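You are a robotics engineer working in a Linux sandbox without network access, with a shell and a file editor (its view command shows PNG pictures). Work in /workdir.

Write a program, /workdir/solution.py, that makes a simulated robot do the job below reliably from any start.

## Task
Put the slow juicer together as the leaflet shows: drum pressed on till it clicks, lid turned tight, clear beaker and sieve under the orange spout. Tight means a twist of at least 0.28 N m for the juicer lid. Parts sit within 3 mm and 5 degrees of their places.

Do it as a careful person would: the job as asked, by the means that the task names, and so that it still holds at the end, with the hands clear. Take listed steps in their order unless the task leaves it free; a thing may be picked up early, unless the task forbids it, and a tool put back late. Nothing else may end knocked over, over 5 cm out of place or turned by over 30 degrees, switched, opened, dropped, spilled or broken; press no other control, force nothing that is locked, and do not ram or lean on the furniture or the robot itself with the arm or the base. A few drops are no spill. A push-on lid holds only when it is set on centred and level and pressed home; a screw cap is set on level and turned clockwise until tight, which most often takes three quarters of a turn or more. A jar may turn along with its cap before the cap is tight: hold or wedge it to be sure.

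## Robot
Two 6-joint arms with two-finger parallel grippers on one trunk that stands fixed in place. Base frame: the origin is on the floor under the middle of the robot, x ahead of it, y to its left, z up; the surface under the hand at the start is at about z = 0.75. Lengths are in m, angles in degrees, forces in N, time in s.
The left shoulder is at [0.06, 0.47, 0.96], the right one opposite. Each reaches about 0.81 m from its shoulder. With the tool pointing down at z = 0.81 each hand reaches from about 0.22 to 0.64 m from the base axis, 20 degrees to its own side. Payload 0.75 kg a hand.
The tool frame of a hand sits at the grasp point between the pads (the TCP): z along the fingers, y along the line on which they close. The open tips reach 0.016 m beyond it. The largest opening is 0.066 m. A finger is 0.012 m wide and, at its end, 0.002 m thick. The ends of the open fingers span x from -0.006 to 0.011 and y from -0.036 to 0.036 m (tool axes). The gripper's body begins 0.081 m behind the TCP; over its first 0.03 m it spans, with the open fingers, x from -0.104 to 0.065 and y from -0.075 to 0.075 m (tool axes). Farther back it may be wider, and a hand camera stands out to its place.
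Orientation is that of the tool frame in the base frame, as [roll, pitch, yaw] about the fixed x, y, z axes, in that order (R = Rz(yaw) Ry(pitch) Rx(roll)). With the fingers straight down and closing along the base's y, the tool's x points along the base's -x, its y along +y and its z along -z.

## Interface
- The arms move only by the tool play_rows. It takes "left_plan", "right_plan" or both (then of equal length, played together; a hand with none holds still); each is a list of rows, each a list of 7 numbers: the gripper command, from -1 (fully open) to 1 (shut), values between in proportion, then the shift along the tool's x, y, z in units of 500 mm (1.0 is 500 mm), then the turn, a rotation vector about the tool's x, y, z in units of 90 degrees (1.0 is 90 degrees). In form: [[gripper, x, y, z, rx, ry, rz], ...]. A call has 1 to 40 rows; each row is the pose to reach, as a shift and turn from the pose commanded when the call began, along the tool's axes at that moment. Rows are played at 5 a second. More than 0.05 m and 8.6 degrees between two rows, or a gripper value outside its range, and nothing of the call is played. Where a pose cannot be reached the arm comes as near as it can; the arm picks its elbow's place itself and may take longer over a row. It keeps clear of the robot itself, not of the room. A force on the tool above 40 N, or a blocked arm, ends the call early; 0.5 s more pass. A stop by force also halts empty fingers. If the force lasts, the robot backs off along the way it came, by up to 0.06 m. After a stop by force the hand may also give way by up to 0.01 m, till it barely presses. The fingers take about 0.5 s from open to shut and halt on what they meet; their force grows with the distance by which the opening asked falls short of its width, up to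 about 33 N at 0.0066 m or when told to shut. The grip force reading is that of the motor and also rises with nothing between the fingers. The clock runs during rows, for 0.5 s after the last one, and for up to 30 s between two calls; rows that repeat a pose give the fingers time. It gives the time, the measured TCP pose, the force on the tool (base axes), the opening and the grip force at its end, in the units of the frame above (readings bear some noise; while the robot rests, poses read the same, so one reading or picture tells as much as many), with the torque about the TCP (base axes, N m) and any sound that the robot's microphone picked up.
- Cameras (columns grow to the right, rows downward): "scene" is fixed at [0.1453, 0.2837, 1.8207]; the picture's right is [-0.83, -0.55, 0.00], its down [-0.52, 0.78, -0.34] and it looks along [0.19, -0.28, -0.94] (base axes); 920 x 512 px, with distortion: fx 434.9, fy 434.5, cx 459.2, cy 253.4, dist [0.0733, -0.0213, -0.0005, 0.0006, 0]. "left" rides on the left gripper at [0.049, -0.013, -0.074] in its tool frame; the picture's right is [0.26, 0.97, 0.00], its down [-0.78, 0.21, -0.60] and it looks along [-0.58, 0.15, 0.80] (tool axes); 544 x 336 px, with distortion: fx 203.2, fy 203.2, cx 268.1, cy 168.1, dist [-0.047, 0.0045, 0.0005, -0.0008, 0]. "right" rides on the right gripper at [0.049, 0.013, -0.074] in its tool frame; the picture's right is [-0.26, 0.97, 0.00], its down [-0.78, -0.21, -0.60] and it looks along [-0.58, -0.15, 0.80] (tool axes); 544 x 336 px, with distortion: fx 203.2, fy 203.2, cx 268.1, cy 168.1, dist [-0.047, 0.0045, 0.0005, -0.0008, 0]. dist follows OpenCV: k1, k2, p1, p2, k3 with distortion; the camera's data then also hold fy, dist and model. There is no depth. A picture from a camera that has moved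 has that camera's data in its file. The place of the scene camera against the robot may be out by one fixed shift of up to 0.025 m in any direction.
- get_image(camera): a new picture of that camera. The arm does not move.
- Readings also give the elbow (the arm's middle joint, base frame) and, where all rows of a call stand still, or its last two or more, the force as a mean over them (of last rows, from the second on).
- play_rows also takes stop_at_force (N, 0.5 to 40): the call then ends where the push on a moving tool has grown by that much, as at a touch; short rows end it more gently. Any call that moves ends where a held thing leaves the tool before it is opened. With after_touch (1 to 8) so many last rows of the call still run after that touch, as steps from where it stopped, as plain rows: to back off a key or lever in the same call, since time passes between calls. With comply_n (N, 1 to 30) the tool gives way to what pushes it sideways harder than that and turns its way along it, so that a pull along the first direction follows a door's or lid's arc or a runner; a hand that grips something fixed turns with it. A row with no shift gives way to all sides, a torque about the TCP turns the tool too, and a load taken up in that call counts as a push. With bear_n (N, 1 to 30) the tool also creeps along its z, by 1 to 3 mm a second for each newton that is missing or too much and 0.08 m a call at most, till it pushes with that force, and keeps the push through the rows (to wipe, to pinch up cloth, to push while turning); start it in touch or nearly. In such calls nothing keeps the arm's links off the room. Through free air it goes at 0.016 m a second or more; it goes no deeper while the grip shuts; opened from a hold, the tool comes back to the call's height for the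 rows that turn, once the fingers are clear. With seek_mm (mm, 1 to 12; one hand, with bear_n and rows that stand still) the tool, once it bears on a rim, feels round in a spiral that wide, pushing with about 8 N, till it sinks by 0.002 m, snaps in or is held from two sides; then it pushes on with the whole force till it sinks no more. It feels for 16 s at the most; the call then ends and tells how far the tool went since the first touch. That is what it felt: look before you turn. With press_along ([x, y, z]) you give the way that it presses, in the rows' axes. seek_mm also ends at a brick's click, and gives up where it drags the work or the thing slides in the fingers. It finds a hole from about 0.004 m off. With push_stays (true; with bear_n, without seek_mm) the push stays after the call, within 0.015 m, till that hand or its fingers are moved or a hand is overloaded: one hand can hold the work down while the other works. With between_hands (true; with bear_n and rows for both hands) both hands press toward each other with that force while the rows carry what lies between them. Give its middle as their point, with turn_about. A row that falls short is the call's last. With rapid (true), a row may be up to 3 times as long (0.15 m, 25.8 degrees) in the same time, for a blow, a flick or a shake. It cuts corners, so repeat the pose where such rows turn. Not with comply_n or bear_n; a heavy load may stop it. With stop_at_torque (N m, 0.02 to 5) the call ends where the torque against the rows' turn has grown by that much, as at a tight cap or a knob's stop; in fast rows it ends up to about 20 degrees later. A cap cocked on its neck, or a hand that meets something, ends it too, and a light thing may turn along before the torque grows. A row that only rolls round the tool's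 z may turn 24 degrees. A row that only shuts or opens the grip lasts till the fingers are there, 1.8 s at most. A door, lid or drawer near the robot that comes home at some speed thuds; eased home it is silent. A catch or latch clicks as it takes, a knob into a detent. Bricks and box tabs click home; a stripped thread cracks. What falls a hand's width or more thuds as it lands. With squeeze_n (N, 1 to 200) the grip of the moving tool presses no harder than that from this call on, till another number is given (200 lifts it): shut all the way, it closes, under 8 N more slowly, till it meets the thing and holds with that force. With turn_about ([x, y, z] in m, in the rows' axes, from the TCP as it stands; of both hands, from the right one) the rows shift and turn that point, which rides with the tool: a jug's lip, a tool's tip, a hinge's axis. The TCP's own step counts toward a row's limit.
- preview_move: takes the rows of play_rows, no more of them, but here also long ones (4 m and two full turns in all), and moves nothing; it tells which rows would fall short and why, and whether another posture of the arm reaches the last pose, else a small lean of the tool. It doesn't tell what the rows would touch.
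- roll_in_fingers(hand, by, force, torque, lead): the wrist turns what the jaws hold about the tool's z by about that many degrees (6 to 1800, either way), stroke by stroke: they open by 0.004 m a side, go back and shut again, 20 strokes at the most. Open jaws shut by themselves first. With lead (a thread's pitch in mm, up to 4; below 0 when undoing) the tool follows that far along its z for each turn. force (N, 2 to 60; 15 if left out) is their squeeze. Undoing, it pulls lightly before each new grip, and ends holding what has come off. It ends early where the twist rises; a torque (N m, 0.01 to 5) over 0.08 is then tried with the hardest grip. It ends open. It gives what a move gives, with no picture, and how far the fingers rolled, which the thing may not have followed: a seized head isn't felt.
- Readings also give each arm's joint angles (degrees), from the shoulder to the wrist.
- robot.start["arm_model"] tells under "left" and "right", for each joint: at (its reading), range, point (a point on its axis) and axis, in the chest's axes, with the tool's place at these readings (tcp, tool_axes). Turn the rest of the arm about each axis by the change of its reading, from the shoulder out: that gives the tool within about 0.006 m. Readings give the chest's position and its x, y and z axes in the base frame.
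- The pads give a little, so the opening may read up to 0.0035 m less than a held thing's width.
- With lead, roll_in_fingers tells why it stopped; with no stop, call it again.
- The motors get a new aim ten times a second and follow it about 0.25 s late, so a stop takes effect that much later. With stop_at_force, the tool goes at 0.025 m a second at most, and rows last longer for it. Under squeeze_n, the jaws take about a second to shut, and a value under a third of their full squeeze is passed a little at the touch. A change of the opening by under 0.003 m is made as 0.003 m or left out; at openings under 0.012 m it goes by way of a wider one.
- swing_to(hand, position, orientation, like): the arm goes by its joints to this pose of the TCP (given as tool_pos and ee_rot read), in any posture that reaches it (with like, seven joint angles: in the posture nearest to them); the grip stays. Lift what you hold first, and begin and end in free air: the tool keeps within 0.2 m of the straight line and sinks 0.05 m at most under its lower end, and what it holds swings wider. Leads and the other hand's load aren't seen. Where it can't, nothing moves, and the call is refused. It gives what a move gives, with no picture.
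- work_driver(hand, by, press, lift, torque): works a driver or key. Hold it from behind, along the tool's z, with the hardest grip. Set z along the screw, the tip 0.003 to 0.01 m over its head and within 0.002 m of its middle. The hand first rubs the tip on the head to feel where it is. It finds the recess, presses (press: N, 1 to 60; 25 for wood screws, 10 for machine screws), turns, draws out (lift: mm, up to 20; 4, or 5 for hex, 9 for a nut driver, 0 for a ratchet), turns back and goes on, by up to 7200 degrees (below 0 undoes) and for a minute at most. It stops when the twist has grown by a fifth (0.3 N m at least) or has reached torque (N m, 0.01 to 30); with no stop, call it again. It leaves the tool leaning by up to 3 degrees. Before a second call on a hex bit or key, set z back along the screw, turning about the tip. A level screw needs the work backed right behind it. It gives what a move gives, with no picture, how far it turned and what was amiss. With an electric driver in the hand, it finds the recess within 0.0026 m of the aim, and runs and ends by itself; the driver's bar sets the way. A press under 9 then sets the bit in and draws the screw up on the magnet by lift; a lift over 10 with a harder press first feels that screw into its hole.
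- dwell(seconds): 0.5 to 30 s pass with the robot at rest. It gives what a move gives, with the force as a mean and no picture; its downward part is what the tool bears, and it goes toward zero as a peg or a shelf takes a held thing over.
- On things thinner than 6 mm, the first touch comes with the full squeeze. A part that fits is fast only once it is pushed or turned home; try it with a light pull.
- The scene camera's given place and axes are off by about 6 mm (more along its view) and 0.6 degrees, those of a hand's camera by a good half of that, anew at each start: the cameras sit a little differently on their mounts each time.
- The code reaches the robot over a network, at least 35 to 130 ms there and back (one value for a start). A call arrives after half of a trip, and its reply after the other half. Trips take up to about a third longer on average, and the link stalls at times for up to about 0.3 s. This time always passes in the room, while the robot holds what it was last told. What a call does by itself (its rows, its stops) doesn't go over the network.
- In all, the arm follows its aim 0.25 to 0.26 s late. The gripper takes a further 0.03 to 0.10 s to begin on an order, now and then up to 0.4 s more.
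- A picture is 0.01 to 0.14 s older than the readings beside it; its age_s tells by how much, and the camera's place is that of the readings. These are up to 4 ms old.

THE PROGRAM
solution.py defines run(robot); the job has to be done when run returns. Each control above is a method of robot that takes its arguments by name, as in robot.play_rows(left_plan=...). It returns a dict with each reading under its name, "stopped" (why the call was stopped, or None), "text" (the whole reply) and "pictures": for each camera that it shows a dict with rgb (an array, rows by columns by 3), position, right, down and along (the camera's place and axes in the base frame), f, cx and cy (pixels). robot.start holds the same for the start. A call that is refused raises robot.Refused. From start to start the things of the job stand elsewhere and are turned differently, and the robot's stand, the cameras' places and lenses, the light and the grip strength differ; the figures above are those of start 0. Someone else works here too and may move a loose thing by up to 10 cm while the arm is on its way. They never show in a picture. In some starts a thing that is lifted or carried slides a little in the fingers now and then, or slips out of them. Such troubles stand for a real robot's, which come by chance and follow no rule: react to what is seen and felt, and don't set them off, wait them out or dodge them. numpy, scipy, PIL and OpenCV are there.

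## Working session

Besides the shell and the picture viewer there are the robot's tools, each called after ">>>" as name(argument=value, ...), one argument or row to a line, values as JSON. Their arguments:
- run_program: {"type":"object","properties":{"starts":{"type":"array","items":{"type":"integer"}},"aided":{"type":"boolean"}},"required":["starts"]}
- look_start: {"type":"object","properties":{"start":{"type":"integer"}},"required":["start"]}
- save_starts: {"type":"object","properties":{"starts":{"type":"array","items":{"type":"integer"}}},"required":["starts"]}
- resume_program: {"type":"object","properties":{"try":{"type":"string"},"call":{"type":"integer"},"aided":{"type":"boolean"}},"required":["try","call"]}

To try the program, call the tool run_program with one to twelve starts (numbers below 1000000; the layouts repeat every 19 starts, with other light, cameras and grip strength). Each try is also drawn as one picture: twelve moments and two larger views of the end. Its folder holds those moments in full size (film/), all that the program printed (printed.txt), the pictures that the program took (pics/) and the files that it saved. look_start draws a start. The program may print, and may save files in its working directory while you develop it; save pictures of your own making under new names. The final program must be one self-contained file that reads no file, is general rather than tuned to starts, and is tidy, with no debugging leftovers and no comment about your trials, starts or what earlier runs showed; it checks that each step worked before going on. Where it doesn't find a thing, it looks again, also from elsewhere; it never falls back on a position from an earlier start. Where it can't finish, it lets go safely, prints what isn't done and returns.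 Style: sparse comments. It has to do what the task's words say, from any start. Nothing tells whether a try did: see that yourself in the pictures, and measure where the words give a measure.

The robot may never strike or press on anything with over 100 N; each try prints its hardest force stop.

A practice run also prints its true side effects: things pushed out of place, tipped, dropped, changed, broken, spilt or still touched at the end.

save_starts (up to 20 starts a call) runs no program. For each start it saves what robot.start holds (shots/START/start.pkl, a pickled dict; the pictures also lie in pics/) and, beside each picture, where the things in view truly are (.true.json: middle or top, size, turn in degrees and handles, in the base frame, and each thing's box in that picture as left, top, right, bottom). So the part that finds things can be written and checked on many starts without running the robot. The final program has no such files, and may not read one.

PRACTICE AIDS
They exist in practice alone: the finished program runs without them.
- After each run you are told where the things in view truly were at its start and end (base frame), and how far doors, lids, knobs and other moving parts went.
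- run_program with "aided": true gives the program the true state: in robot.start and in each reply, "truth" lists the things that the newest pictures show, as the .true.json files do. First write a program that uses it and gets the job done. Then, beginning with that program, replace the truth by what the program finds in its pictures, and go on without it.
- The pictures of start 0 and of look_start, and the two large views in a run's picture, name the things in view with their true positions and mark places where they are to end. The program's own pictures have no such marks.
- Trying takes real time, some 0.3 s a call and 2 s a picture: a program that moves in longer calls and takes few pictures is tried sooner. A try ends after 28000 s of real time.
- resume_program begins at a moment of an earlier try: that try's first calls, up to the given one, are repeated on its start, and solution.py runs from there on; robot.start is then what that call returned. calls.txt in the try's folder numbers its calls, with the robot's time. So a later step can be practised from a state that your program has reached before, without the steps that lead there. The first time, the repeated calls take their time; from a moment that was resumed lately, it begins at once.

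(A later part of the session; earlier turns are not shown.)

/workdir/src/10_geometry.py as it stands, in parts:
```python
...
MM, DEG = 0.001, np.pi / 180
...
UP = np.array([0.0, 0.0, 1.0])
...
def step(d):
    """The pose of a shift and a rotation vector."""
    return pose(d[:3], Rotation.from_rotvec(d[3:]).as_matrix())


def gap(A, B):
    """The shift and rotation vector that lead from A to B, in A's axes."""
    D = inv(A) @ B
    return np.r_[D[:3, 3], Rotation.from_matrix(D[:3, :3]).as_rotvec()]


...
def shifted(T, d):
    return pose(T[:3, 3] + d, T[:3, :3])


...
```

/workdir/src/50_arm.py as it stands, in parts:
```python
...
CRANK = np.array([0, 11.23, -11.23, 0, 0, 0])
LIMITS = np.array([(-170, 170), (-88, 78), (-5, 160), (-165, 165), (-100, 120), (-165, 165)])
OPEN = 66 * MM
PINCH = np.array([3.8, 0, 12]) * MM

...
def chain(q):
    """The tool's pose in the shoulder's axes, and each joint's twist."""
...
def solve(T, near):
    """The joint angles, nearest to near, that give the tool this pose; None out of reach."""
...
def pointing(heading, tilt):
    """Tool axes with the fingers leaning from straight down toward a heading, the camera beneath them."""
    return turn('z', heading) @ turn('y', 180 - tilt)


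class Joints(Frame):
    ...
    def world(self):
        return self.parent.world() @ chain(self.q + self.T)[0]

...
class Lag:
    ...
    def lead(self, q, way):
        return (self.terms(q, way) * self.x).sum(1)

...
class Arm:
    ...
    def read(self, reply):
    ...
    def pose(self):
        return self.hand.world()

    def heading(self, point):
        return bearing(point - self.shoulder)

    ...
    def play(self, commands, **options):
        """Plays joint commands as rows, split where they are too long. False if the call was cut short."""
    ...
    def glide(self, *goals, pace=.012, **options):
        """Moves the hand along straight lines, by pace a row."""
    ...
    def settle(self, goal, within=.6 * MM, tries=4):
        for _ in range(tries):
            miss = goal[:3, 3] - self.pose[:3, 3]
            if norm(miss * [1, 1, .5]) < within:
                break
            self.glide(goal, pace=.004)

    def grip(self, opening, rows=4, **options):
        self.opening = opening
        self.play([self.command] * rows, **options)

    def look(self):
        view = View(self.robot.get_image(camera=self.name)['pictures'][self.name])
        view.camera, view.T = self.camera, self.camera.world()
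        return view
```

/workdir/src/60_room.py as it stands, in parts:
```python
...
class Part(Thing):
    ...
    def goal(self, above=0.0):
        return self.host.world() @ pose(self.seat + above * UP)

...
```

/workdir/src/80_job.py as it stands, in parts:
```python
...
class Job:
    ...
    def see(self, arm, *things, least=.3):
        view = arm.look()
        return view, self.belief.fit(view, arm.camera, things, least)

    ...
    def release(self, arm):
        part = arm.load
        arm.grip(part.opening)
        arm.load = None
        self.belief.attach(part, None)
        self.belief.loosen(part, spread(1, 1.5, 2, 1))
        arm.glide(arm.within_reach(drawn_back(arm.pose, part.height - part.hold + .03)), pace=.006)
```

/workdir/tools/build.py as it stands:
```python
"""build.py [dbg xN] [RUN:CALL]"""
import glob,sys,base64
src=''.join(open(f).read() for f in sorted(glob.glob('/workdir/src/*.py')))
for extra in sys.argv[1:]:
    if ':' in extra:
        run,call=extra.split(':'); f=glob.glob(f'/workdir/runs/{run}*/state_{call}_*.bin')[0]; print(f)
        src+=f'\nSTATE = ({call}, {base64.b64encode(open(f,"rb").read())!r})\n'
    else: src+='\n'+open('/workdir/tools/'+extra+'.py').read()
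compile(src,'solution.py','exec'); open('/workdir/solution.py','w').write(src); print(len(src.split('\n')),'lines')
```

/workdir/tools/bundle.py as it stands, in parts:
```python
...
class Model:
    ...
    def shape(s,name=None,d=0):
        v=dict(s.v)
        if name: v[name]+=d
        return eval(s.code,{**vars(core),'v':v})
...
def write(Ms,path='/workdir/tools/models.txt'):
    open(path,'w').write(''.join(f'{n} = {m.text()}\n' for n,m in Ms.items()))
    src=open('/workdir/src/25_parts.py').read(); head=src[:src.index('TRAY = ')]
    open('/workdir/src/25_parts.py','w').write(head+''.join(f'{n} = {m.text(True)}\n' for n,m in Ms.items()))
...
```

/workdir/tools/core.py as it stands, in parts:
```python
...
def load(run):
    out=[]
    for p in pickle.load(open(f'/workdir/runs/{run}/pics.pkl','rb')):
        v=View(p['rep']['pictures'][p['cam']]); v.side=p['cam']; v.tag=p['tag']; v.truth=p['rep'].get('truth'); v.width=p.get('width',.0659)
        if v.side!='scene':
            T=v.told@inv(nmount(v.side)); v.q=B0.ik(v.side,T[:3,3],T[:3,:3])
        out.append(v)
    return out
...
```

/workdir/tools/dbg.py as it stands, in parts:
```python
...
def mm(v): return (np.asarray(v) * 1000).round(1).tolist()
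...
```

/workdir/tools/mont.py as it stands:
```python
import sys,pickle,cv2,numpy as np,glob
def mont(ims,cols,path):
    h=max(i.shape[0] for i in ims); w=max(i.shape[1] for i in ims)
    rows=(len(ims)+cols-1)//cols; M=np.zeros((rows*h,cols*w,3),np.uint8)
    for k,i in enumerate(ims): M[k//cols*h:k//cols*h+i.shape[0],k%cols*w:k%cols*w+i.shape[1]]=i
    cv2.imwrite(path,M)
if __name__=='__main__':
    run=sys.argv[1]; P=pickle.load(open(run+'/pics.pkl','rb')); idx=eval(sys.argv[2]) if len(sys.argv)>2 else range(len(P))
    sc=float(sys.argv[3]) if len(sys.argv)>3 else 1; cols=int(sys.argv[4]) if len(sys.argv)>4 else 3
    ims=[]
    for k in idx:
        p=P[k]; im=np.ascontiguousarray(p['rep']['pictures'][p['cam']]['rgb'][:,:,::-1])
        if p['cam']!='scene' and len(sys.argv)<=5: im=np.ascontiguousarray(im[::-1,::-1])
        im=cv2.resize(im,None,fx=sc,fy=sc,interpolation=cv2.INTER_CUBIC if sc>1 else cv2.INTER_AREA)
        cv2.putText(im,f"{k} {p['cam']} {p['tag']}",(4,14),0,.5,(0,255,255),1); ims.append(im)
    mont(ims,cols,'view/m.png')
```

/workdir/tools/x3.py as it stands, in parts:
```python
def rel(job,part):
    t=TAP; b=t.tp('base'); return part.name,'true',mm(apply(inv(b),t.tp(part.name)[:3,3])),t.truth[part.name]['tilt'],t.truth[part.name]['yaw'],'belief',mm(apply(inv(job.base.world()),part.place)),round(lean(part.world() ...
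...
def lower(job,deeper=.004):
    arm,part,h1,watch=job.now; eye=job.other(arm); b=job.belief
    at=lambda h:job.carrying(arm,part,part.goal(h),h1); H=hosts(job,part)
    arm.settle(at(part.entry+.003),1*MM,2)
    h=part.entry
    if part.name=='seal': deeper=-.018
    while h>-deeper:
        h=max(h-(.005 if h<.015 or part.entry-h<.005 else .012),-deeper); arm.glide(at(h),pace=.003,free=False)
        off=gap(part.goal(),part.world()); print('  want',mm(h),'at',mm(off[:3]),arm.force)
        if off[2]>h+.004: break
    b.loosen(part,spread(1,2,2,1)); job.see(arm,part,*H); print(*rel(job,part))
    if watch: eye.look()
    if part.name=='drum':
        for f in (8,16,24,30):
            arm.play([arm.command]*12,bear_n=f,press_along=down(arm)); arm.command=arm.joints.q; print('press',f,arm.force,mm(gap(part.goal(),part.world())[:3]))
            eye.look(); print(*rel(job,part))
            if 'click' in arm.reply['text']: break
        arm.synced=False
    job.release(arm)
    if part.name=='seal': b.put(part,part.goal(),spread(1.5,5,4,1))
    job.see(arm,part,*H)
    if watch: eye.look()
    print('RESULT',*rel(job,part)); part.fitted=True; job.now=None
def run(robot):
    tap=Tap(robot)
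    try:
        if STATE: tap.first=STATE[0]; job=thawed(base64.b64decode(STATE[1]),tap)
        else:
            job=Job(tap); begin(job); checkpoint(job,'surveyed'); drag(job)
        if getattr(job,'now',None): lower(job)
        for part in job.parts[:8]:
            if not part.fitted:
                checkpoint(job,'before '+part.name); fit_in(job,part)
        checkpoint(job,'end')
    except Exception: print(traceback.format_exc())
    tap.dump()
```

>>> run_program(
  starts=[5],
  aided=true,
)

```text
start 5: the program ran to its end; ended at 500 s after 286 calls; force stops 0; side effects: none; picture: runs/011_start5/film.png
truly, at the start (base frame, m): slow juicer base middle [0.55, 0.005, 0.813], turned -90.0 degrees; green wiper cage middle [0.499, 0.208, 0.781], turned -90.0 degrees; clear juice beaker middle [0.387, 0.414, 0.786], turned -90.0 degrees; froth sieve middle [0.387, 0.32, 0.769], turned -90.0 degrees; orange seal middle [0.387, 0.238, 0.759], turned -90.0 degrees; cone strainer middle [0.496, -0.321, 0.786], turned -90.0 degrees; black pulp beaker middle [0.496, -0.415, 0.786], turned -90.0 degrees; brown auger middle [0.378, -0.205, 0.788], turned -90.0 degrees; cream feed cone middle [0.384, -0.297, 0.771], turned -90.0 degrees; black pusher middle [0.384, -0.391, 0.79], turned -90.0 degrees; juicing drum middle [0.499, 0.365, 0.779], turned -90.0 degrees; juicer lid middle [0.49, -0.211, 0.796], turned -90.0 degrees; right juicer tray middle [0.44, -0.305, 0.756], turned -90.0 degrees; left juicer tray middle [0.445, 0.31, 0.756], turned -90.0 degrees; bar spoon middle [0.575, -0.36, 0.754], turned 88.0 degrees; blue ice cream ball middle [0.663, -0.27, 0.779], turned -10.0 degrees
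truly, at the end (base frame, m): slow juicer base middle [0.414, 0.004, 0.813], turned -81.0 degrees; green wiper cage middle [0.514, 0.251, 0.781], turned -65.0 degrees; clear juice beaker middle [0.4, 0.097, 0.794], turned -113.0 degrees; froth sieve middle [0.4, 0.096, 0.819], turned -93.0 degrees; orange seal middle [0.393, 0.234, 0.759], turned -89.0 degrees; cone strainer middle [0.42, 0.002, 0.882], turned -59.0 degrees; black pulp beaker middle [0.429, -0.089, 0.794], turned -41.0 degrees; brown auger middle [0.422, 0.003, 0.902], turned -96.0 degrees; cream feed cone middle [0.384, -0.297, 0.771], turned -90.0 degrees; black pusher middle [0.384, -0.391, 0.79], turned -90.0 degrees; juicing drum middle [0.494, 0.152, 0.786], turned -2.0 degrees; juicer lid middle [0.49, -0.211, 0.796], turned -90.0 degrees; left juicer tray middle [0.45, 0.307, 0.756], turned -89.0 degrees; juicer leaflet middle [0.755, 0.005, 0.883], turned -90.0 degrees; right juicer tray middle [0.44, -0.305, 0.756], turned -90.0 degrees; green ice cream ball middle [0.681, -0.238, 0.779], turned -50.0 degrees
 w 34.0
     move 265 r 4 by [2.8, 3.4, -18.4] miss [-0.8, -1.1, -1.3] [-0.1   0.09  0.13  0.21  0.08 -0.06] F [-2.1, -1.3, -1.3] w 34.0
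     move 266 r 1 by [0.7, 1.2, 1.4] miss [1.7, 1.2, 3.4] [-0.01 -0.38 -0.12 -0.02 -0.11  0.12] F [-0.6, 0.3, 0.7] w 34.0
     move 267 r 2 by [-1.7, -1.2, -3.4] miss [-0.0, -0.8, -0.4] [ 0.    0.04 -0.02 -0.41  0.18  0.4 ] F [1.7, 0.7, -1.3] w 34.0
     move 269 r 6 by [-0.1, 0.0, 24.9] miss [0.4, 0.4, -1.2] [-0.03  0.16  0.11  0.18 -0.47  0.04] F [1.0, 2.1, -1.9] w 12.8
   fit 270 r auger 133/0.67 d0.6
held w 0.0128 ([0.378, -0.204, 0.813], [0.778, 0.848], -90.0, 1) [ 0.383 -0.201  0.778] 1.141952545821288
     move 271 l 18 by [57.0, -399.1, -146.7] miss [-1.7, 0.1, -0.2] [-0.1  -0.19  0.17 -0.4  -0.17  0.01] F [-1.1, 2.5, -0.2] w 65.6
     move 272 r 18 by [40.4, 199.4, 147.1] miss [0.5, -1.1, -2.5] [-0.04 -0.55  1.51 -0.17 -1.02  0.04] F [8.5, 11.2, 2.9] w 12.8
   fit 273 r auger 132/0.73 d0.4; drum 136/0.30 d0.6; base 105/0.79 d0.3
     move 274 r 5 by [9.4, 14.4, -20.8] miss [2.0, 1.7, 0.7] [-0.09  0.74 -1.5   0.13  0.33 -0.28] F [4.7, 6.0, 1.8] w 12.8
   fit 275 r auger 132/0.74 d0.2; drum 86/0.28 d0.8; base 81/0.78 d0.8
auger true [12.5, 2.1, 146.0] 5 -90.0 belief [10.3, 1.0, 149.8] 5.9
== [275] over auger  cpu 15
     move 276 r 2 by [-2.0, -1.3, -5.2] miss [-0.6, 0.8, -1.5] [ 0.09 -0.38  1.03  0.01 -0.86  0.08] F [7.3, 10.4, 1.5] w 12.8
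     move 277 r 1 by [0.6, -0.9, 1.4] miss [-0.2, 1.3, 2.4] [ 0.11 -0.29  0.17 -0.07 -0.39  0.07] F [-0.5, 0.6, -0.4] w 12.8
     move 278 r 4 by [-0.5, -1.9, -10.4] miss [-0.4, 1.5, 1.2] [ 0.04  0.05 -0.29  0.22 -0.04 -0.06] F [-2.1, -1.5, -0.9] w 12.8
  want 58.0 at [-0.4, 1.9, 59.3] [-2.1 -1.5 -0.9]
     move 279 r 3 by [-0.0, -1.8, -6.2] miss [0.1, 0.7, 1.9] [ 0.04  0.03 -0.38 -0.02  0.12  0.11] F [0.5, 2.0, -1.4] w 12.8
  want 53.0 at [0.2, 0.9, 55.0] [ 0.5  2.  -1.4]
     move 280 r 5 by [-1.2, -1.6, -13.8] miss [0.4, 0.1, 5.4] [-0.01 -0.33 -0.37 -0.05  0.26 -0.  ] F [-7.4, -9.5, -3.6] w 12.8
  want 41.0 at [0.2, 0.1, 46.5] [-7.4 -9.5 -3.6]
   fit 281 r auger 124/0.67 d0.7; drum 118/0.29 d0.1; base 97/0.68 d0.2
auger true [8.1, -0.3, 123.0] 6 -90.0 belief [6.1, -1.4, 126.0] 5.5
     move 284 r 7 by [-7.0, -5.3, 34.9] miss [-0.0, -0.5, -0.3] [ 0.01 -0.14  0.32 -0.11 -0.15  0.12] F [-3.0, -4.8, -3.2] w 33.8
   fit 285 r auger 126/0.60 d1.4; drum 127/0.30 d0.2; base 104/0.77 d0.3
RESULT auger true [7.7, -2.2, 113.0] 15 -96.0 belief [5.6, -3.4, 124.8] 5.6
== [286] end  cpu 15
```

```bash
cd /workdir && cut -c1-230 runs/011_start5/printed.txt | sed -n '/surveyed/,$p' | grep -v '^     move' | head -190
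```

```text
== [15] surveyed  cpu 3
   fit 18 l base 477/0.85 d2.1
   fit 20 l base 306/0.79 d0.8
drag from [0.55  0.006 0.75 ] to [0.409 0.004 0.75 ]
tilt 30
   fit 22 l base 317/0.81 d0.6
w 0.0046
   fit 28 l base 315/0.79 d0.4
([0.55, 0.005, 0.813], [0.75, 0.876], -90.0, 0) [0.55  0.006 0.75 ] 0.1 miss [0.4, -0.0, 3.1] bias [0.2, -0.0, 3.7] [ 3.8 -4.1 -3.5] 0.0044
   fit 30 l base 315/0.79 d0.2
([0.549, 0.005, 0.813], [0.75, 0.876], -90.0, 0) [0.549 0.006 0.75 ] 0.0 miss [0.8, -0.2, 3.0] bias [0.7, -0.1, 7.4] [ 1.8 -3.7 -4.8] 0.0044
   fit 32 l base 313/0.78 d1.0
([0.548, 0.006, 0.813], [0.75, 0.876], -90.0, 0) [0.548 0.007 0.75 ] 0.1 miss [2.5, -1.3, 3.0] bias [2.2, -0.9, 11.0] [-2.8  1.5 -6.8] 0.0041
   fit 34 l base 314/0.77 d1.2
([0.538, 0.012, 0.813], [0.75, 0.876], -89.0, 0) [0.538 0.013 0.75 ] 0.0 miss [-11.6, -7.5, 2.1] bias [-4.7, -5.4, 13.5] [ 19.8 -15.   -5.4] 0.0044
   fit 36 l base 321/0.79 d1.9
([0.521, 0.017, 0.813], [0.75, 0.876], -88.0, 0) [0.521 0.019 0.75 ] 0.1 miss [-17.8, -13.1, 1.6] bias [-15.4, -13.2, 15.4] [19.2 -9.8 -4.9] 0.0046
   fit 38 l base 318/0.68 d4.3
([0.501, 0.018, 0.816], [0.75, 0.882], -88.0, 3) [0.503 0.022 0.751] 2.3 miss [-18.7, -13.6, 0.0] bias [-26.6, -21.4, 15.5] [19.4 -7.5 -9.6] 0.0046
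   fit 40 l base 319/0.80 d3.6
([0.476, 0.016, 0.817], [0.749, 0.884], -86.0, 4) [0.481 0.019 0.754] 4.2 miss [-17.0, -10.8, -0.9] bias [-30.0, -27.8, 14.4] [20. -4. -8.] 0.0044
   fit 42 l base 311/0.81 d1.4
([0.452, 0.011, 0.817], [0.749, 0.884], -85.0, 4) [0.458 0.014 0.754] 4.6 miss [-16.7, -4.7, -1.5] bias [-30.0, -30.0, 12.6] [17.9 -2.8 -9.5] 0.004
   fit 44 l base 314/0.81 d3.0
([0.429, 0.007, 0.817], [0.749, 0.884], -83.0, 4) [0.434 0.01  0.754] 4.7 miss [-17.0, 0.6, -1.5] bias [-30.0, -29.6, 10.8] [17.8 -2.7 -6.5] 0.0037
   fit 46 l base 316/0.54 d2.6
([0.415, 0.004, 0.813], [0.75, 0.876], -81.0, 0) [0.422 0.008 0.756] 5.0 miss [-6.6, 4.6, -1.6] bias [-30.0, -26.9, 8.8] [10.5  3.  -4.5] 0.0032
   fit 50 l base 310/0.85 d9.2
([0.415, 0.004, 0.813], [0.75, 0.876], -81.0, 0) [0.418 0.007 0.75 ] 8.115011624886618
   fit 52 l base 514/0.84 d0.9
   fit 54 l base 313/0.85 d0.7
   fit 57 r base 548/0.84 d6.1
   fit 59 r base 369/0.89 d0.7
([0.415, 0.004, 0.813], [0.75, 0.876], -81.0, 0) [0.417 0.005 0.75 ]
== [59] before clear beaker  cpu 5
clear beaker left cost 0.12 20 0 -30 -50
   fit 62 l clear beaker 405/0.68 d0.7
   fit 64 l clear beaker 450/0.71 d0.6
   fit 72 l clear beaker 476/0.73 d0.9
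held w 0.0578 ([0.384, 0.413, 0.81], [0.778, 0.843], -91.0, 0) [0.387 0.414 0.779] 0.5487396419246824
   fit 74 l clear beaker 476/0.71 d0.1; base 376/0.64 d0.5
   fit 76 l clear beaker 477/0.71 d0.0; base 380/0.62 d0.2
clear beaker true [-0.3, 94.2, 26.0] 0 -110.0 belief [0.3, 94.5, 26.2] 0.3
== [76] over clear beaker  cpu 6
  want 0.0 at [-0.2, -0.1, 1.3] [-3.1  3.2  0.6]
  want -4.0 at [0.8, -1.5, -0.6] [-2.6  1.9  3.7]
   fit 80 l clear beaker 478/0.69 d0.2; base 378/0.62 d0.2
clear beaker true [0.6, 93.1, 12.0] 0 -110.0 belief [0.9, 93.0, 11.5] 0.1
   fit 83 l clear beaker 432/0.65 d0.7; base 380/0.74 d0.6
RESULT clear beaker true [0.6, 93.1, 12.0] 0 -110.0 belief [1.0, 93.2, 11.4] 0.1
== [83] before black beaker  cpu 6
black beaker right cost 0.09 20 0 10 60
   fit 86 r black beaker 204/0.74 d1.1
   fit 88 r black beaker 228/0.74 d0.4
   fit 95 r black beaker 240/0.74 d0.5
held w 0.0569 ([0.496, -0.415, 0.81], [0.778, 0.842], -90.0, 0) [ 0.5   -0.412  0.779] 0.22059024190055834
   fit 97 r black beaker 240/0.75 d0.1; base 247/0.84 d0.3
   fit 99 r black beaker 241/0.73 d0.1; base 245/0.79 d0.2
black beaker true [-2.0, -95.9, 26.0] 1 -40.0 belief [0.2, -95.1, 27.3] 0.4
== [99] over black beaker  cpu 7
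  want 0.0 at [1.3, 1.1, 1.3] [ 3.9  3.5 -0.3]
  want -4.0 at [1.8, 1.3, 0.4] [-0.4 -1.9  3.5]
   fit 104 r black beaker 244/0.70 d0.7; base 253/0.77 d0.2
black beaker true [-0.7, -94.0, 12.0] 0 -41.0 belief [1.2, -93.6, 12.6] 0.1
   fit 107 r black beaker 215/0.70 d1.5; base 265/0.81 d0.2
RESULT black beaker true [-0.7, -94.0, 12.0] 0 -41.0 belief [1.2, -93.4, 13.0] 0.5
== [107] before sieve  cpu 7
sieve left cost 2.67 20 0 -50 -50
   fit 110 l sieve 203/0.84 d0.8
   fit 112 l sieve 237/0.81 d0.3
   fit 118 l sieve 236/0.83 d1.9
held w 0.057 ([0.39, 0.32, 0.793], [0.778, 0.809], -89.0, 0) [0.393 0.32  0.778] 0.6617915342748291
   fit 120 l sieve 236/0.84 d0.1; clear beaker 318/0.56 d1.1; base 297/0.73 d0.8
   fit 122 l sieve 235/0.86 d0.0; clear beaker 304/0.61 d0.2; base 307/0.69 d0.2
sieve true [2.2, 96.9, 81.0] 1 -90.0 belief [1.6, 97.6, 81.3] 0.4
== [122] over sieve  cpu 8
  want 16.0 at [-0.5, 0.6, 16.7] [ 2.3 -1.5 -0.4]
  want 4.0 at [-1.4, 0.4, 4.1] [-0.4  1.9 -1.2]
  want -1.0 at [-0.6, -0.4, 0.2] [-1.2  0.3 -1.6]
  want -4.0 at [0.2, -1.1, -1.1] [-1.5  1.2  0.7]
   fit 129 l sieve 236/0.86 d0.1; clear beaker 279/0.60 d0.4; base 299/0.69 d0.4
sieve true [1.4, 91.9, 54.0] 0 -90.0 belief [0.8, 92.7, 54.1] 0.1
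   fit 132 l sieve 231/0.86 d3.0; clear beaker 252/0.56 d1.0; base 304/0.71 d0.9
RESULT sieve true [-0.4, 93.2, 54.0] 0 -93.0 belief [-0.6, 93.5, 53.9] 0.1
== [132] before drum  cpu 8
drum left cost 0.23 20 -1 -38.247255826842505 -30
   fit 134 l drum 421/0.69 d0.1
   fit 136 l drum 390/0.67 d0.3
   fit 142 l drum 331/0.67 d2.4
held w 0.0022 ([0.502, 0.364, 0.805], [0.778, 0.833], -91.0, 2) [0.508 0.364 0.78 ] 2.0002380200469867
   fit 145 l drum 325/0.71 d0.3; base 342/0.80 d0.6
   fit 147 l drum 328/0.69 d0.1; base 365/0.78 d0.4
drum true [-0.8, 1.1, 135.0] 0 -82.0 belief [-0.0, 0.6, 134.2] 0.2
== [147] over drum  cpu 9
  want 21.0 at [0.4, -0.6, 20.2] [-1.8  2.  -3.2]
  want 9.0 at [0.5, -0.9, 8.3] [ 0.4 -1.4 -2.2]
  want 4.0 at [0.8, -1.2, 7.9] [ 3.3 -5.2  1.1]
  want -1.0 at [0.8, -0.8, 1.1] [ 3.6 -5.7  1.6]
  want -4.0 at [1.1, -0.9, 0.5] [ 0.8 -1.7  2.3]
   fit 154 l drum 327/0.70 d0.7; base 367/0.79 d0.5
drum true [0.0, 0.0, 101.0] 0 -81.0 belief [0.7, -0.5, 100.9] 0.1
press 8 [ 1.1 -1.4  9.6] [1.0, -1.3, 0.4]
drum true [0.0, 0.0, 101.0] 0 -80.0 belief [1.0, -1.3, 100.4] 0.2
press 16 [-3.   4.4 15.8] [1.3, -2.9, -0.8]
drum true [-0.2, -1.0, 99.0] 1 -80.0 belief [1.3, -2.9, 99.2] 1.4
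press 24 [-9.9 13.3 24.7] [1.7, -3.6, -1.1]
drum true [-0.2, -1.0, 99.0] 1 -80.0 belief [1.7, -3.6, 98.9] 2.0
press 30 [-10.7  15.1  31.7] [2.0, -4.2, -1.4]
drum true [-0.2, -1.0, 99.0] 1 -80.0 belief [2.0, -4.2, 98.6] 2.5
   fit 166 l drum 233/0.54 d2.2; base 386/0.78 d0.3
RESULT drum true [-2.0, 0.3, 100.0] 0 -82.0 belief [0.9, -4.6, 74.6] 6.6
== [167] before seal  cpu 10
seal left cost 51.38 5 0 -30 -70
   fit 171 l seal 108/0.86 d0.8
   fit 173 l seal 124/0.93 d0.6
   fit 181 l seal 90/0.23 d0.0
held w 0.0 ([0.387, 0.238, 0.759], [0.754, 0.764], -90.0, 0) [0.39  0.239 0.778] 0.09834180193241479
   fit 184 l seal 103/0.26 d0.0; drum 171/0.39 d0.0; base 234/0.68 d0.0
   fit 186 l seal 95/0.26 d0.0; drum 152/0.40 d0.0; base 213/0.69 d0.0
seal true [9.0, 235.5, 4.0] 0 -90.0 belief [7.8, -1.0, 107.7] 6.5
== [186] over seal  cpu 10
  want 19.0 at [5.9, -3.1, 26.3] [ 8.2 -8.3  2.7]
   fit 190 l seal 92/0.27 d0.0; drum 163/0.38 d0.0; base 201/0.68 d0.0
seal true [9.0, 235.5, 4.0] 0 -90.0 belief [9.6, -6.3, 102.8] 6.7
   fit 194 l seal 0/0.00 d0.0; drum 237/0.00 d0.0; base 249/0.00 d0.0
RESULT seal true [9.9, 235.3, 4.0] 0 -90.0 belief [1.2, -4.5, 77.1] 6.6
== [195] before cage  cpu 11
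cage left cost 5.85 20 -1 -30 -40
   fit 198 l cage 448/0.51 d1.3
   fit 200 l cage 417/0.22 d0.0
   fit 208 l cage 386/0.26 d0.0
held w 0.0 ([0.516, 0.216, 0.782], [0.754, 0.81], -74.0, 1) [0.497 0.213 0.763] 1.747553935974304
   fit 211 l cage 409/0.29 d0.0; drum 184/0.26 d0.0; base 168/0.89 d0.0
   fit 213 l cage 395/0.26 d0.0; drum 195/0.28 d0.0; base 186/0.87 d0.0
cage true [137.4, 228.3, 4.0] 0 -65.0 belief [3.7, 0.6, 122.1] 6.9
== [213] over cage  cpu 12
  want 43.0 at [0.2, 0.7, 45.1] [ 1.1 -1.5  0.6]
  want 38.0 at [-0.9, 4.0, 34.8] [-2.6  3.  -2.1]
  want 26.0 at [1.1, 2.4, 22.4] [ 3.6 -4.2 -0.7]
  want 14.0 at [-0.6, 4.8, 11.0] [-3.9  4.7 -3.2]
  want 9.0 at [2.5, 1.0, 7.4] [ 6.9 -8.6  0.3]
  want 4.0 at [1.3, 1.8, 2.5] [ 2.8 -3.7 -0.4]
  want -1.0 at [0.8, 2.9, -5.3] [ 1.8 -2.7 -2. ]
  want -4.0 at [1.1, -0.3, -4.1] [ 5.4 -8.4  0.9]
   fit 224 l cage 227/0.34 d8.2; drum 197/0.21 d0.3; base 244/0.84 d0.6
cage true [137.4, 228.3, 4.0] 0 -65.0 belief [-2.7, -1.7, 66.6] 4.7
   fit 228 l cage 243/0.41 d4.6; drum 212/0.23 d0.4; base 250/0.89 d0.2
RESULT cage true [137.4, 228.3, 4.0] 0 -65.0 belief [-2.9, -0.1, 70.9] 7.4
== [229] before strainer  cpu 12
strainer right cost 2.90 20 -1 20 50
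   fit 232 r strainer 274/0.84 d0.4
   fit 234 r strainer 261/0.81 d0.1
   fit 240 r strainer 241/0.73 d3.2
held w 0.003 ([0.494, -0.324, 0.809], [0.775, 0.843], -88.0, 2) [ 0.5   -0.322  0.777] 2.343408560703108
   fit 243 r strainer 242/0.74 d0.4; drum 82/0.37 d1.0; base 113/0.85 d1.0
   fit 245 r strainer 239/0.74 d0.1; drum 66/0.50 d0.5; base 100/0.82 d0.5
strainer true [11.2, 0.3, 137.0] 6 -57.0 belief [8.2, -0.8, 140.9] 6.4
== [245] over strainer  cpu 13
  want 50.0 at [0.3, -0.9, 47.9] [6.4 7.5 0.7]
  want 45.0 at [0.7, -1.5, 38.9] [11.6 12.4  2.4]
  want 33.0 at [-1.5, -2.2, 30.0] [-2.3 -1.8 -2.3]
  want 21.0 at [2.9, -3.0, 24.6] [2.2 2.1 1.2]
  want 9.0 at [5.5, -1.2, 24.5] [-7.7 -7.6  3.1]
   fit 252 r strainer 221/0.74 d5.6; drum 84/0.43 d0.3; base 98/0.84 d0.3
strainer true [9.6, -3.5, 97.0] 9 -57.0 belief [4.2, -3.9, 103.6] 9.6
   fit 256 r strainer 261/0.60 d4.7; drum 88/0.39 d0.2; base 109/0.83 d0.2
RESULT strainer true [5.3, -4.9, 100.0] 0 -58.0 belief [4.2, -4.8, 99.3] 4.4
== [257] before auger  cpu 14
auger right cost 17.65 20 0 40 40
   fit 260 r auger 113/0.70 d1.8
   fit 262 r auger 135/0.69 d0.7
   fit 270 r auger 133/0.67 d0.6
held w 0.0128 ([0.378, -0.204, 0.813], [0.778, 0.848], -90.0, 1) [ 0.383 -0.201  0.778] 1.141952545821288
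   fit 273 r auger 132/0.73 d0.4; drum 136/0.30 d0.6; base 105/0.79 d0.3
   fit 275 r auger 132/0.74 d0.2; drum 86/0.28 d0.8; base 81/0.78 d0.8
auger true [12.5, 2.1, 146.0] 5 -90.0 belief [10.3, 1.0, 149.8] 5.9
== [275] over auger  cpu 15
  want 58.0 at [-0.4, 1.9, 59.3] [-2.1 -1.5 -0.9]
  want 53.0 at [0.2, 0.9, 55.0] [ 0.5  2.  -1.4]
  want 41.0 at [0.2, 0.1, 46.5] [-7.4 -9.5 -3.6]
   fit 281 r auger 124/0.67 d0.7; drum 118/0.29 d0.1; base 97/0.68 d0.2
auger true [8.1, -0.3, 123.0] 6 -90.0 belief [6.1, -1.4, 126.0] 5.5
   fit 285 r auger 126/0.60 d1.4; drum 127/0.30 d0.2; base 104/0.77 d0.3
RESULT auger true [7.7, -2.2, 113.0] 15 -96.0 belief [5.6, -3.4, 124.8] 5.6
== [286] end  cpu 15
```

```bash
cd /workdir && cat > tools/pm.py <<'E'
"""pm.py RUN "calls" scale cols [crop x0,y0,x1,y1]: montage of a run's pictures"""
import cv2,glob,sys,numpy as np
sys.path.insert(0,'/workdir/tools')
from mont import mont
run=glob.glob(f'/workdir/runs/{sys.argv[1]}*')[0]; ims=[]
sc=float(sys.argv[3]) if len(sys.argv)>3 else 1; cols=int(sys.argv[4]) if len(sys.argv)>4 else 3
for k in eval(sys.argv[2]):
    for f in glob.glob(f'{run}/pics/{k:03d}_*.png'):
        im=cv2.imread(f)
        if 'scene' not in f: im=im[::-1,::-1].copy()
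        if len(sys.argv)>5: x0,y0,x1,y1=eval(sys.argv[5]); im=im[y0:y1,x0:x1]
        im=(255*(im/255.)**.8).astype(np.uint8)
        im=cv2.resize(im,None,fx=sc,fy=sc,interpolation=cv2.INTER_CUBIC if sc>1 else cv2.INTER_AREA); cv2.putText(im,f.split('/')[-1][:-4],(4,14),0,.5,(0,255,255),1); ims.append(im)
mont(ims,cols,'/workdir/view/m.png')
E
python3 tools/pm.py 011 "[147,154,155,157,163,166,167,171,173,181]" 1 3; cut -c1-230 runs/011_start5/printed.txt | sed -n '/over drum/,/over seal/p' | grep  '^     move'
```

```text
     move 148 l 2 by [0.2, -0.5, -5.2] miss [-0.5, 0.5, -0.8] [ 0.06 -0.16  0.43 -0.24 -0.26  0.09] F [-2.0, 2.2, -2.7] w 2.2
     move 149 l 3 by [0.6, -0.5, -7.3] miss [0.5, -0.6, -0.7] [ 0.07  0.4  -0.63 -0.2   0.41  0.28] F [-1.8, 2.0, -3.2] w 2.2
     move 150 l 4 by [-0.4, 0.7, -11.3] miss [0.8, -0.8, -0.7] [-0.    0.28 -0.36  0.08  0.03 -0.23] F [0.4, -1.4, -2.2] w 2.2
     move 151 l 2 by [-0.7, 0.9, -4.3] miss [1.0, -0.9, 4.0] [ 0.03 -0.09 -0.55  0.02  0.32 -0.28] F [3.3, -5.2, 1.1] w 2.2
     move 152 l 4 by [-1.0, 0.9, -9.0] miss [1.3, -0.7, 2.3] [ 0.12  0.18 -0.76 -0.19  0.51 -0.19] F [3.6, -5.7, 1.6] w 2.2
     move 153 l 2 by [-1.2, 0.7, -5.3] miss [1.4, -0.4, 4.8] [ 0.16 -0.27 -0.36 -0.23  0.19 -0.07] F [0.8, -1.7, 2.3] w 2.2
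     move 165 l 8 by [-13.4, 9.7, 40.7] miss [1.4, -5.0, -20.9] [ 0.02  1.74  1.12 -0.39 -3.54  0.34] F [1.9, -0.4, -0.4] w 22.4
     move 168 r 18 by [-46.4, -418.1, 145.7] miss [3.7, -0.1, 2.0] [-0.06  0.36 -0.65  0.22 -0.28 -0.12] F [-0.7, 1.4, 0.2] w 66.0
     move 169 l 17 by [-5.2, 265.0, -44.5] miss [5.4, -9.4, -16.9] [-0.59  3.13 -0.96 -0.45 -2.83  0.94] F [0.9, -2.2, -1.5] w 66.0
     move 172 l 6 by [0.7, 4.2, -68.4] miss [6.0, -2.8, 13.7] [ 0.13 -1.73 -0.44  0.06  0.42 -0.18] F [1.3, -0.7, -0.4] w 54.0
     move 174 l 5 by [-5.8, 3.0, -16.3] miss [2.6, -0.7, 4.9] [ 0.09 -0.57 -0.25  0.1   0.28 -0.24] F [4.7, -3.2, -3.2] w 54.0
     move 175 l 2 by [-2.6, 0.7, -4.9] miss [0.4, 1.5, 2.8] [ 0.07 -0.38 -0.08  0.46  0.64 -0.65] F [-1.0, 2.6, -2.3] w 54.0
     move 176 l 4 by [0.9, -1.9, -16.3] miss [0.1, 0.9, 1.4] [ 0.02 -0.21  0.01  0.32  0.28 -0.6 ] F [-1.2, 1.1, -2.0] w 54.0
     move 177 l 1 by [-0.1, -0.9, -1.4] miss [-0.8, 0.9, -0.6] [ 0.03  0.1  -0.03  0.07  0.31 -0.1 ] F [1.6, -1.3, -3.9] w 54.0
     move 178 l 1 by [0.8, -0.9, 0.6] miss [3.2, -1.9, 8.2] [ 0.06 -1.15 -0.02 -0.11  0.03 -0.  ] F [-0.8, 0.0, 1.0] w 54.0
     move 180 l 6 by [-0.4, -0.4, 24.9] miss [-1.0, 0.4, -0.5] [ 0.03 -0.09  0.3  -0.18 -0.23  0.29] F [1.0, -1.4, -0.7] w 0.0
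     move 182 r 19 by [45.3, 418.7, -169.2] miss [-0.3, -1.0, -3.1] [-0.07  0.24  0.11  0.34 -0.1  -0.09] F [-0.4, -0.5, -0.4] w 66.0
     move 183 l 18 by [33.9, -230.7, 109.0] miss [0.7, 3.1, -3.3] [ 0.21 -0.12  0.81  0.17 -0.16  0.4 ] F [-5.8, 6.0, -1.7] w 0.0
     move 185 l 4 by [-0.8, -9.0, -20.4] miss [3.0, 2.0, -1.2] [ 0.31  0.05  0.12  0.11 -0.23  0.29] F [5.6, -5.1, 0.3] w 0.0
```

View /workdir/view/m.png

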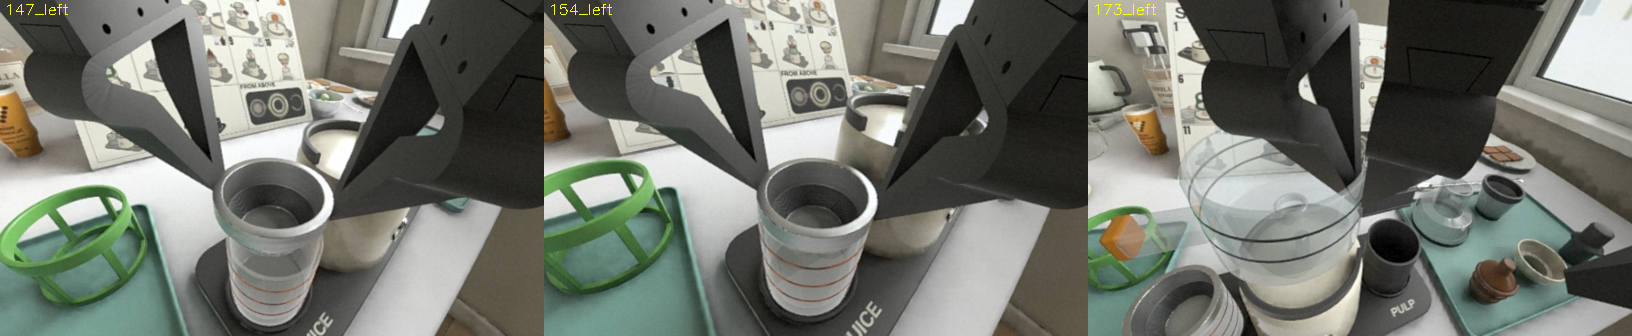

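```bash
cd /workdir && cat > tools/pm.py <<'E'
"""pm.py RUN "calls" scale cols [crop x0,y0,x1,y1]: montage of a run's pictures"""
import cv2,glob,sys,numpy as np
sys.path.insert(0,'/workdir/tools')
from mont import mont
def rundir(r): return glob.glob(f'/workdir/runs/{r}*')[0]
def picfiles(run):
    calls=[int(l.split()[0]) for l in open(run+'/calls.txt') if 'get_image' in l]
    fs=sorted([f for f in glob.glob(run+'/pics/*.png') if not f.split('/')[-1].startswith('000')],key=lambda f:int(f.split('/')[-1].split('_')[0]))
    return dict(zip(calls[::-1],fs[::-1]))
if __name__=='__main__':
  run=rundir(sys.argv[1]); ims=[]; F=picfiles(run)
  sc=float(sys.argv[3]) if len(sys.argv)>3 else 1; cols=int(sys.argv[4]) if len(sys.argv)>4 else 3
  for k in eval(sys.argv[2]):
    if k in F:
        f=F[k]; im=cv2.imread(f)
        if 'scene' not in f: im=im[::-1,::-1].copy()
        if len(sys.argv)>5: x0,y0,x1,y1=eval(sys.argv[5]); im=im[y0:y1,x0:x1]
        im=(255*(im/255.)**.8).astype(np.uint8)
        im=cv2.resize(im,None,fx=sc,fy=sc,interpolation=cv2.INTER_CUBIC if sc>1 else cv2.INTER_AREA); cv2.putText(im,f'{k} '+f.split('_')[-1][:-4],(4,14),0,.5,(0,255,255),1); ims.append(im)
  mont(ims,cols,'/workdir/view/m.png')
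E
python3 tools/pm.py 011 "[147,154,155,157,163,166,167,171,173,181,184,198]" 1 3
```

```text
(no output)
```

View /workdir/view/m.png

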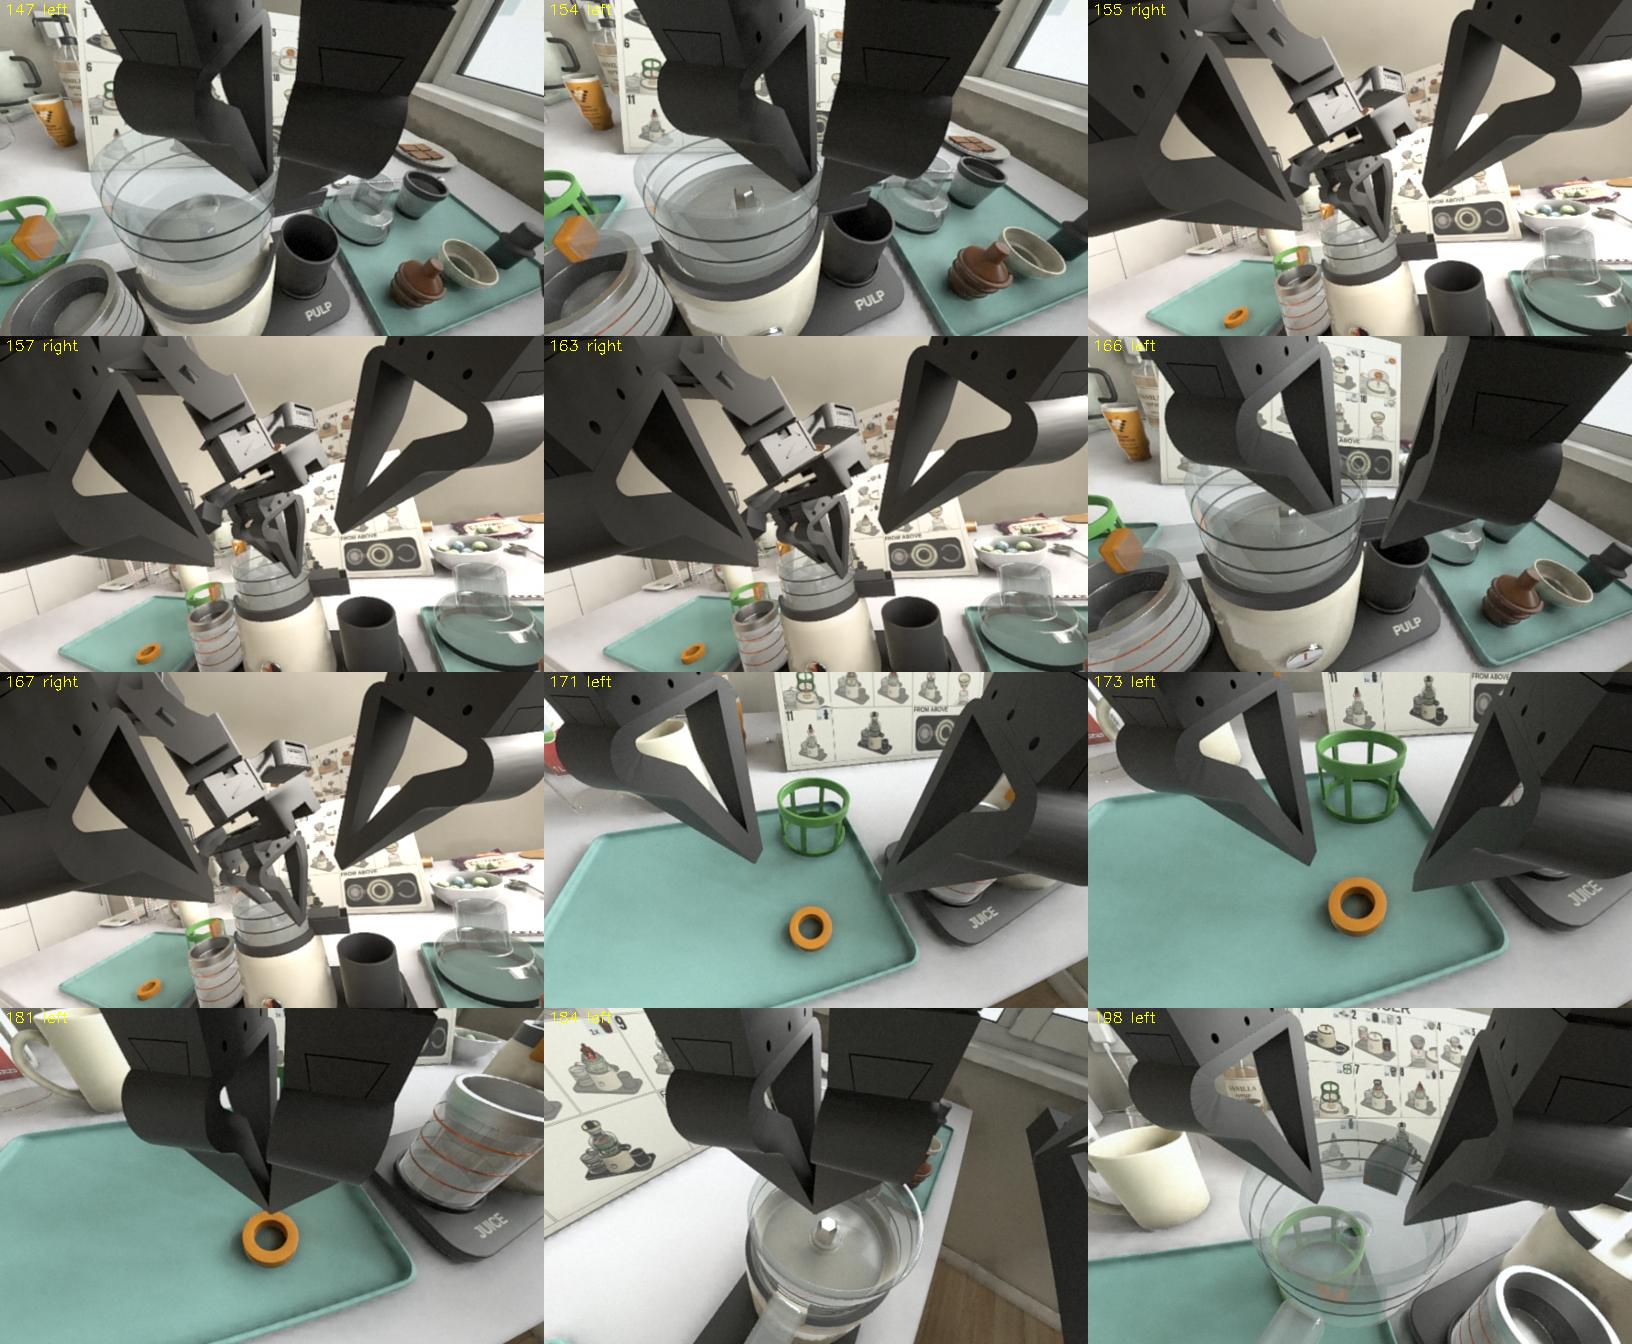

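```bash
cd /workdir && cat > tools/tape.py <<'E'
from core import *
from pm import rundir,picfiles
def loadtape(run):
    return pickle.load(open(rundir(run)+'/tape.pkl','rb'))
SHO={'left':np.array([.06,.47,.96]),'right':np.array([.06,-.47,.96])}
def qof(r,n):
    side=1 if n=='left' else -1; signs=np.array([-side,1,1,-side,1,-side])
    rough=np.delete(r[n+'_joint angles'],2)*signs+CRANK
    T=pose(r[n+'_tool_pos'],Rotation.from_euler('xyz',r[n+'_ee_rot'],degrees=True).as_matrix())
    q=solve(shifted(T,-SHO[n]),rough); return rough if q is None else q
def tau(q,F,M):
    T,J=chain(q); return J.T@np.r_[F,np.array(M)+np.cross(T[:3,3],F)]
def joints(run):
    """call, arm, q, command (None if unknown), tau, kw"""
    start,first,calls,log=loadtape(run); C={'left':None,'right':None}; out=[]
    for k,(name,kw,r,pics) in enumerate(calls):
        for n in C:
            if name=='swing_to' and kw['hand']==n:
                C[n]=pose(np.array(kw['position'])-SHO[n],Rotation.from_euler('xyz',kw['orientation'],degrees=True).as_matrix())
            elif name=='play_rows' and n+'_plan' in kw:
                if C[n] is not None: C[n]=C[n]@step(np.array(kw[n+'_plan'][-1][1:])*([.5]*3+[np.pi/2]*3))
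                if r['stopped'] or 'bear_n' in kw: C[n]=None
            else: continue
            q=qof(r,n); out.append((first+k+1,n,q,None if C[n] is None else solve(C[n],q),tau(q,np.array(r[n+'_contact_force']),r[n+'_torque']),kw))
    return out
E
cat > tools/k1.py <<'E'
from tape import *
O=joints(sys.argv[1])
for n in SHO:
    R=[o for o in O if o[1]==n and o[3] is not None and abs(o[2][4])>15]
    q=np.array([o[2] for o in R]); e=q-np.array([o[3] for o in R]); t=np.array([o[4] for o in R])
    for j in range(6):
        up,fo=np.sin(q[:,1]*DEG),np.sin((q[:,1]+q[:,2])*DEG)
        A=np.c_[t[:,j],np.ones(len(q))]
        if j in (1,2): A=np.c_[A,up,fo]
        s=least_squares(lambda x:A@x-e[:,j],np.zeros(A.shape[1]),loss='soft_l1',f_scale=.1); r=s.fun
        print(n,j,s.x.round(3),'rms e %.2f res %.3f mad %.3f'%(e[:,j].std(),r.std(),1.48*np.median(abs(r))),'tau sd %.2f'%t[:,j].std())
E
cd tools && python3 k1.py 011
```

```text
left 0 [0.66  0.049] rms e 0.98 res 0.272 mad 0.232 tau sd 1.42
left 1 [ 0.248 -0.22   0.903  0.925] rms e 0.70 res 0.378 mad 0.261 tau sd 1.82
left 2 [ 0.147 -0.164  0.215  0.586] rms e 0.40 res 0.308 mad 0.238 tau sd 1.58
left 3 [0.854 0.006] rms e 0.39 res 0.207 mad 0.202 tau sd 0.39
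left 4 [0.105 0.132] rms e 0.29 res 0.275 mad 0.274 tau sd 1.07
left 5 [2.098 0.037] rms e 0.40 res 0.286 mad 0.255 tau sd 0.13
right 0 [0.021 0.029] rms e 0.16 res 0.158 mad 0.101 tau sd 0.24
right 1 [ 0.043  0.687  0.623 -0.056] rms e 0.37 res 0.315 mad 0.283 tau sd 0.75
right 2 [ 0.133 -0.274  0.263  0.925] rms e 0.49 res 0.477 mad 0.188 tau sd 1.30
right 3 [ 0.334 -0.013] rms e 0.18 res 0.178 mad 0.140 tau sd 0.10
right 4 [0.061 0.014] rms e 0.28 res 0.267 mad 0.274 tau sd 0.97
right 5 [2.288 0.022] rms e 0.24 res 0.225 mad 0.176 tau sd 0.04
```

```bash
cd /workdir && python3 - <<'E'
s=open('src/50_arm.py').read()
s=s.replace("    def grip(self, opening","""    def push(self, force, q, rows=8, **options):
        \"\"\"Leads the joints beyond the readings q by as much as makes the hand exert this force.\"\"\"
        T, twists = chain(q)
        end = q + self.lag.lead(q, 0) + GIVE * (twists.T @ np.r_[force, np.cross(T[:3, 3], force)])
        return self.play([*np.linspace(self.command, end, rows + 1)[1:], end, end], **options)

    def grip(self, opening""")
s=s.replace("OPEN = 66 * MM\n","GIVE = np.array([.66, .24, .22, .8, 1.2, 2.3])  # degrees for each N m\nOPEN = 66 * MM\n")
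open('src/50_arm.py','w').write(s)
s=open('tools/x3.py').read()
a=s.index("    if part.name=='drum':"); b=s.index("    job.release(arm)")
s=s[:a]+'''    if part.name=='drum':
        q=arm.joints.q
        for f in (10,20,30):
            arm.push(-f*UP,q); print('press',f,arm.force,arm.torque,mm(gap(part.goal(),part.world())[:3]),(arm.joints.q-q).round(2))
            eye.look(); print(*rel(job,part))
            if 'click' in arm.reply['text']: break
        arm.push(0*UP,q); job.release(arm); arm.opening=OPEN; job.see(arm,part,*H); print(*rel(job,part))
        R=pointing(arm.heading(part.place),15); g=pose(part.place+[0,0,.054]-R@[.004,0,0],R)
        arm.glide(shifted(g,.04*UP)); arm.glide(shifted(g,.02*UP)); arm.settle(shifted(g,.018*UP)); arm.glide(shifted(g,-.004*UP),pace=.003,free=False); q=arm.joints.q; print(mm(arm.pose[:3,3]-g[:3,3]))
        for f in (10,20,28,35):
            arm.push(-f*UP,q); print('wedge',f,arm.force,arm.torque,mm(arm.pose[:3,3]-g[:3,3]),(arm.joints.q-q).round(2),arm.width)
            eye.look(); print(*rel(job,part))
            if 'click' in arm.reply['text']: break
        print(arm.reply['text'][:300]); arm.push(0*UP,q); arm.glide(shifted(g,.04*UP)); job.see(arm,part,*H); print(*rel(job,part)); part.fitted=True; job.now=None; return
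'''+s[b:]
s=s.replace("job.parts[:8]","job.parts[:4]")
open('tools/x3.py','w').write(s)
E
python3 tools/build.py dbg x3 011:147
```

```text
/workdir/runs/011_start5/state_147_over_drum.bin
1083 lines
```

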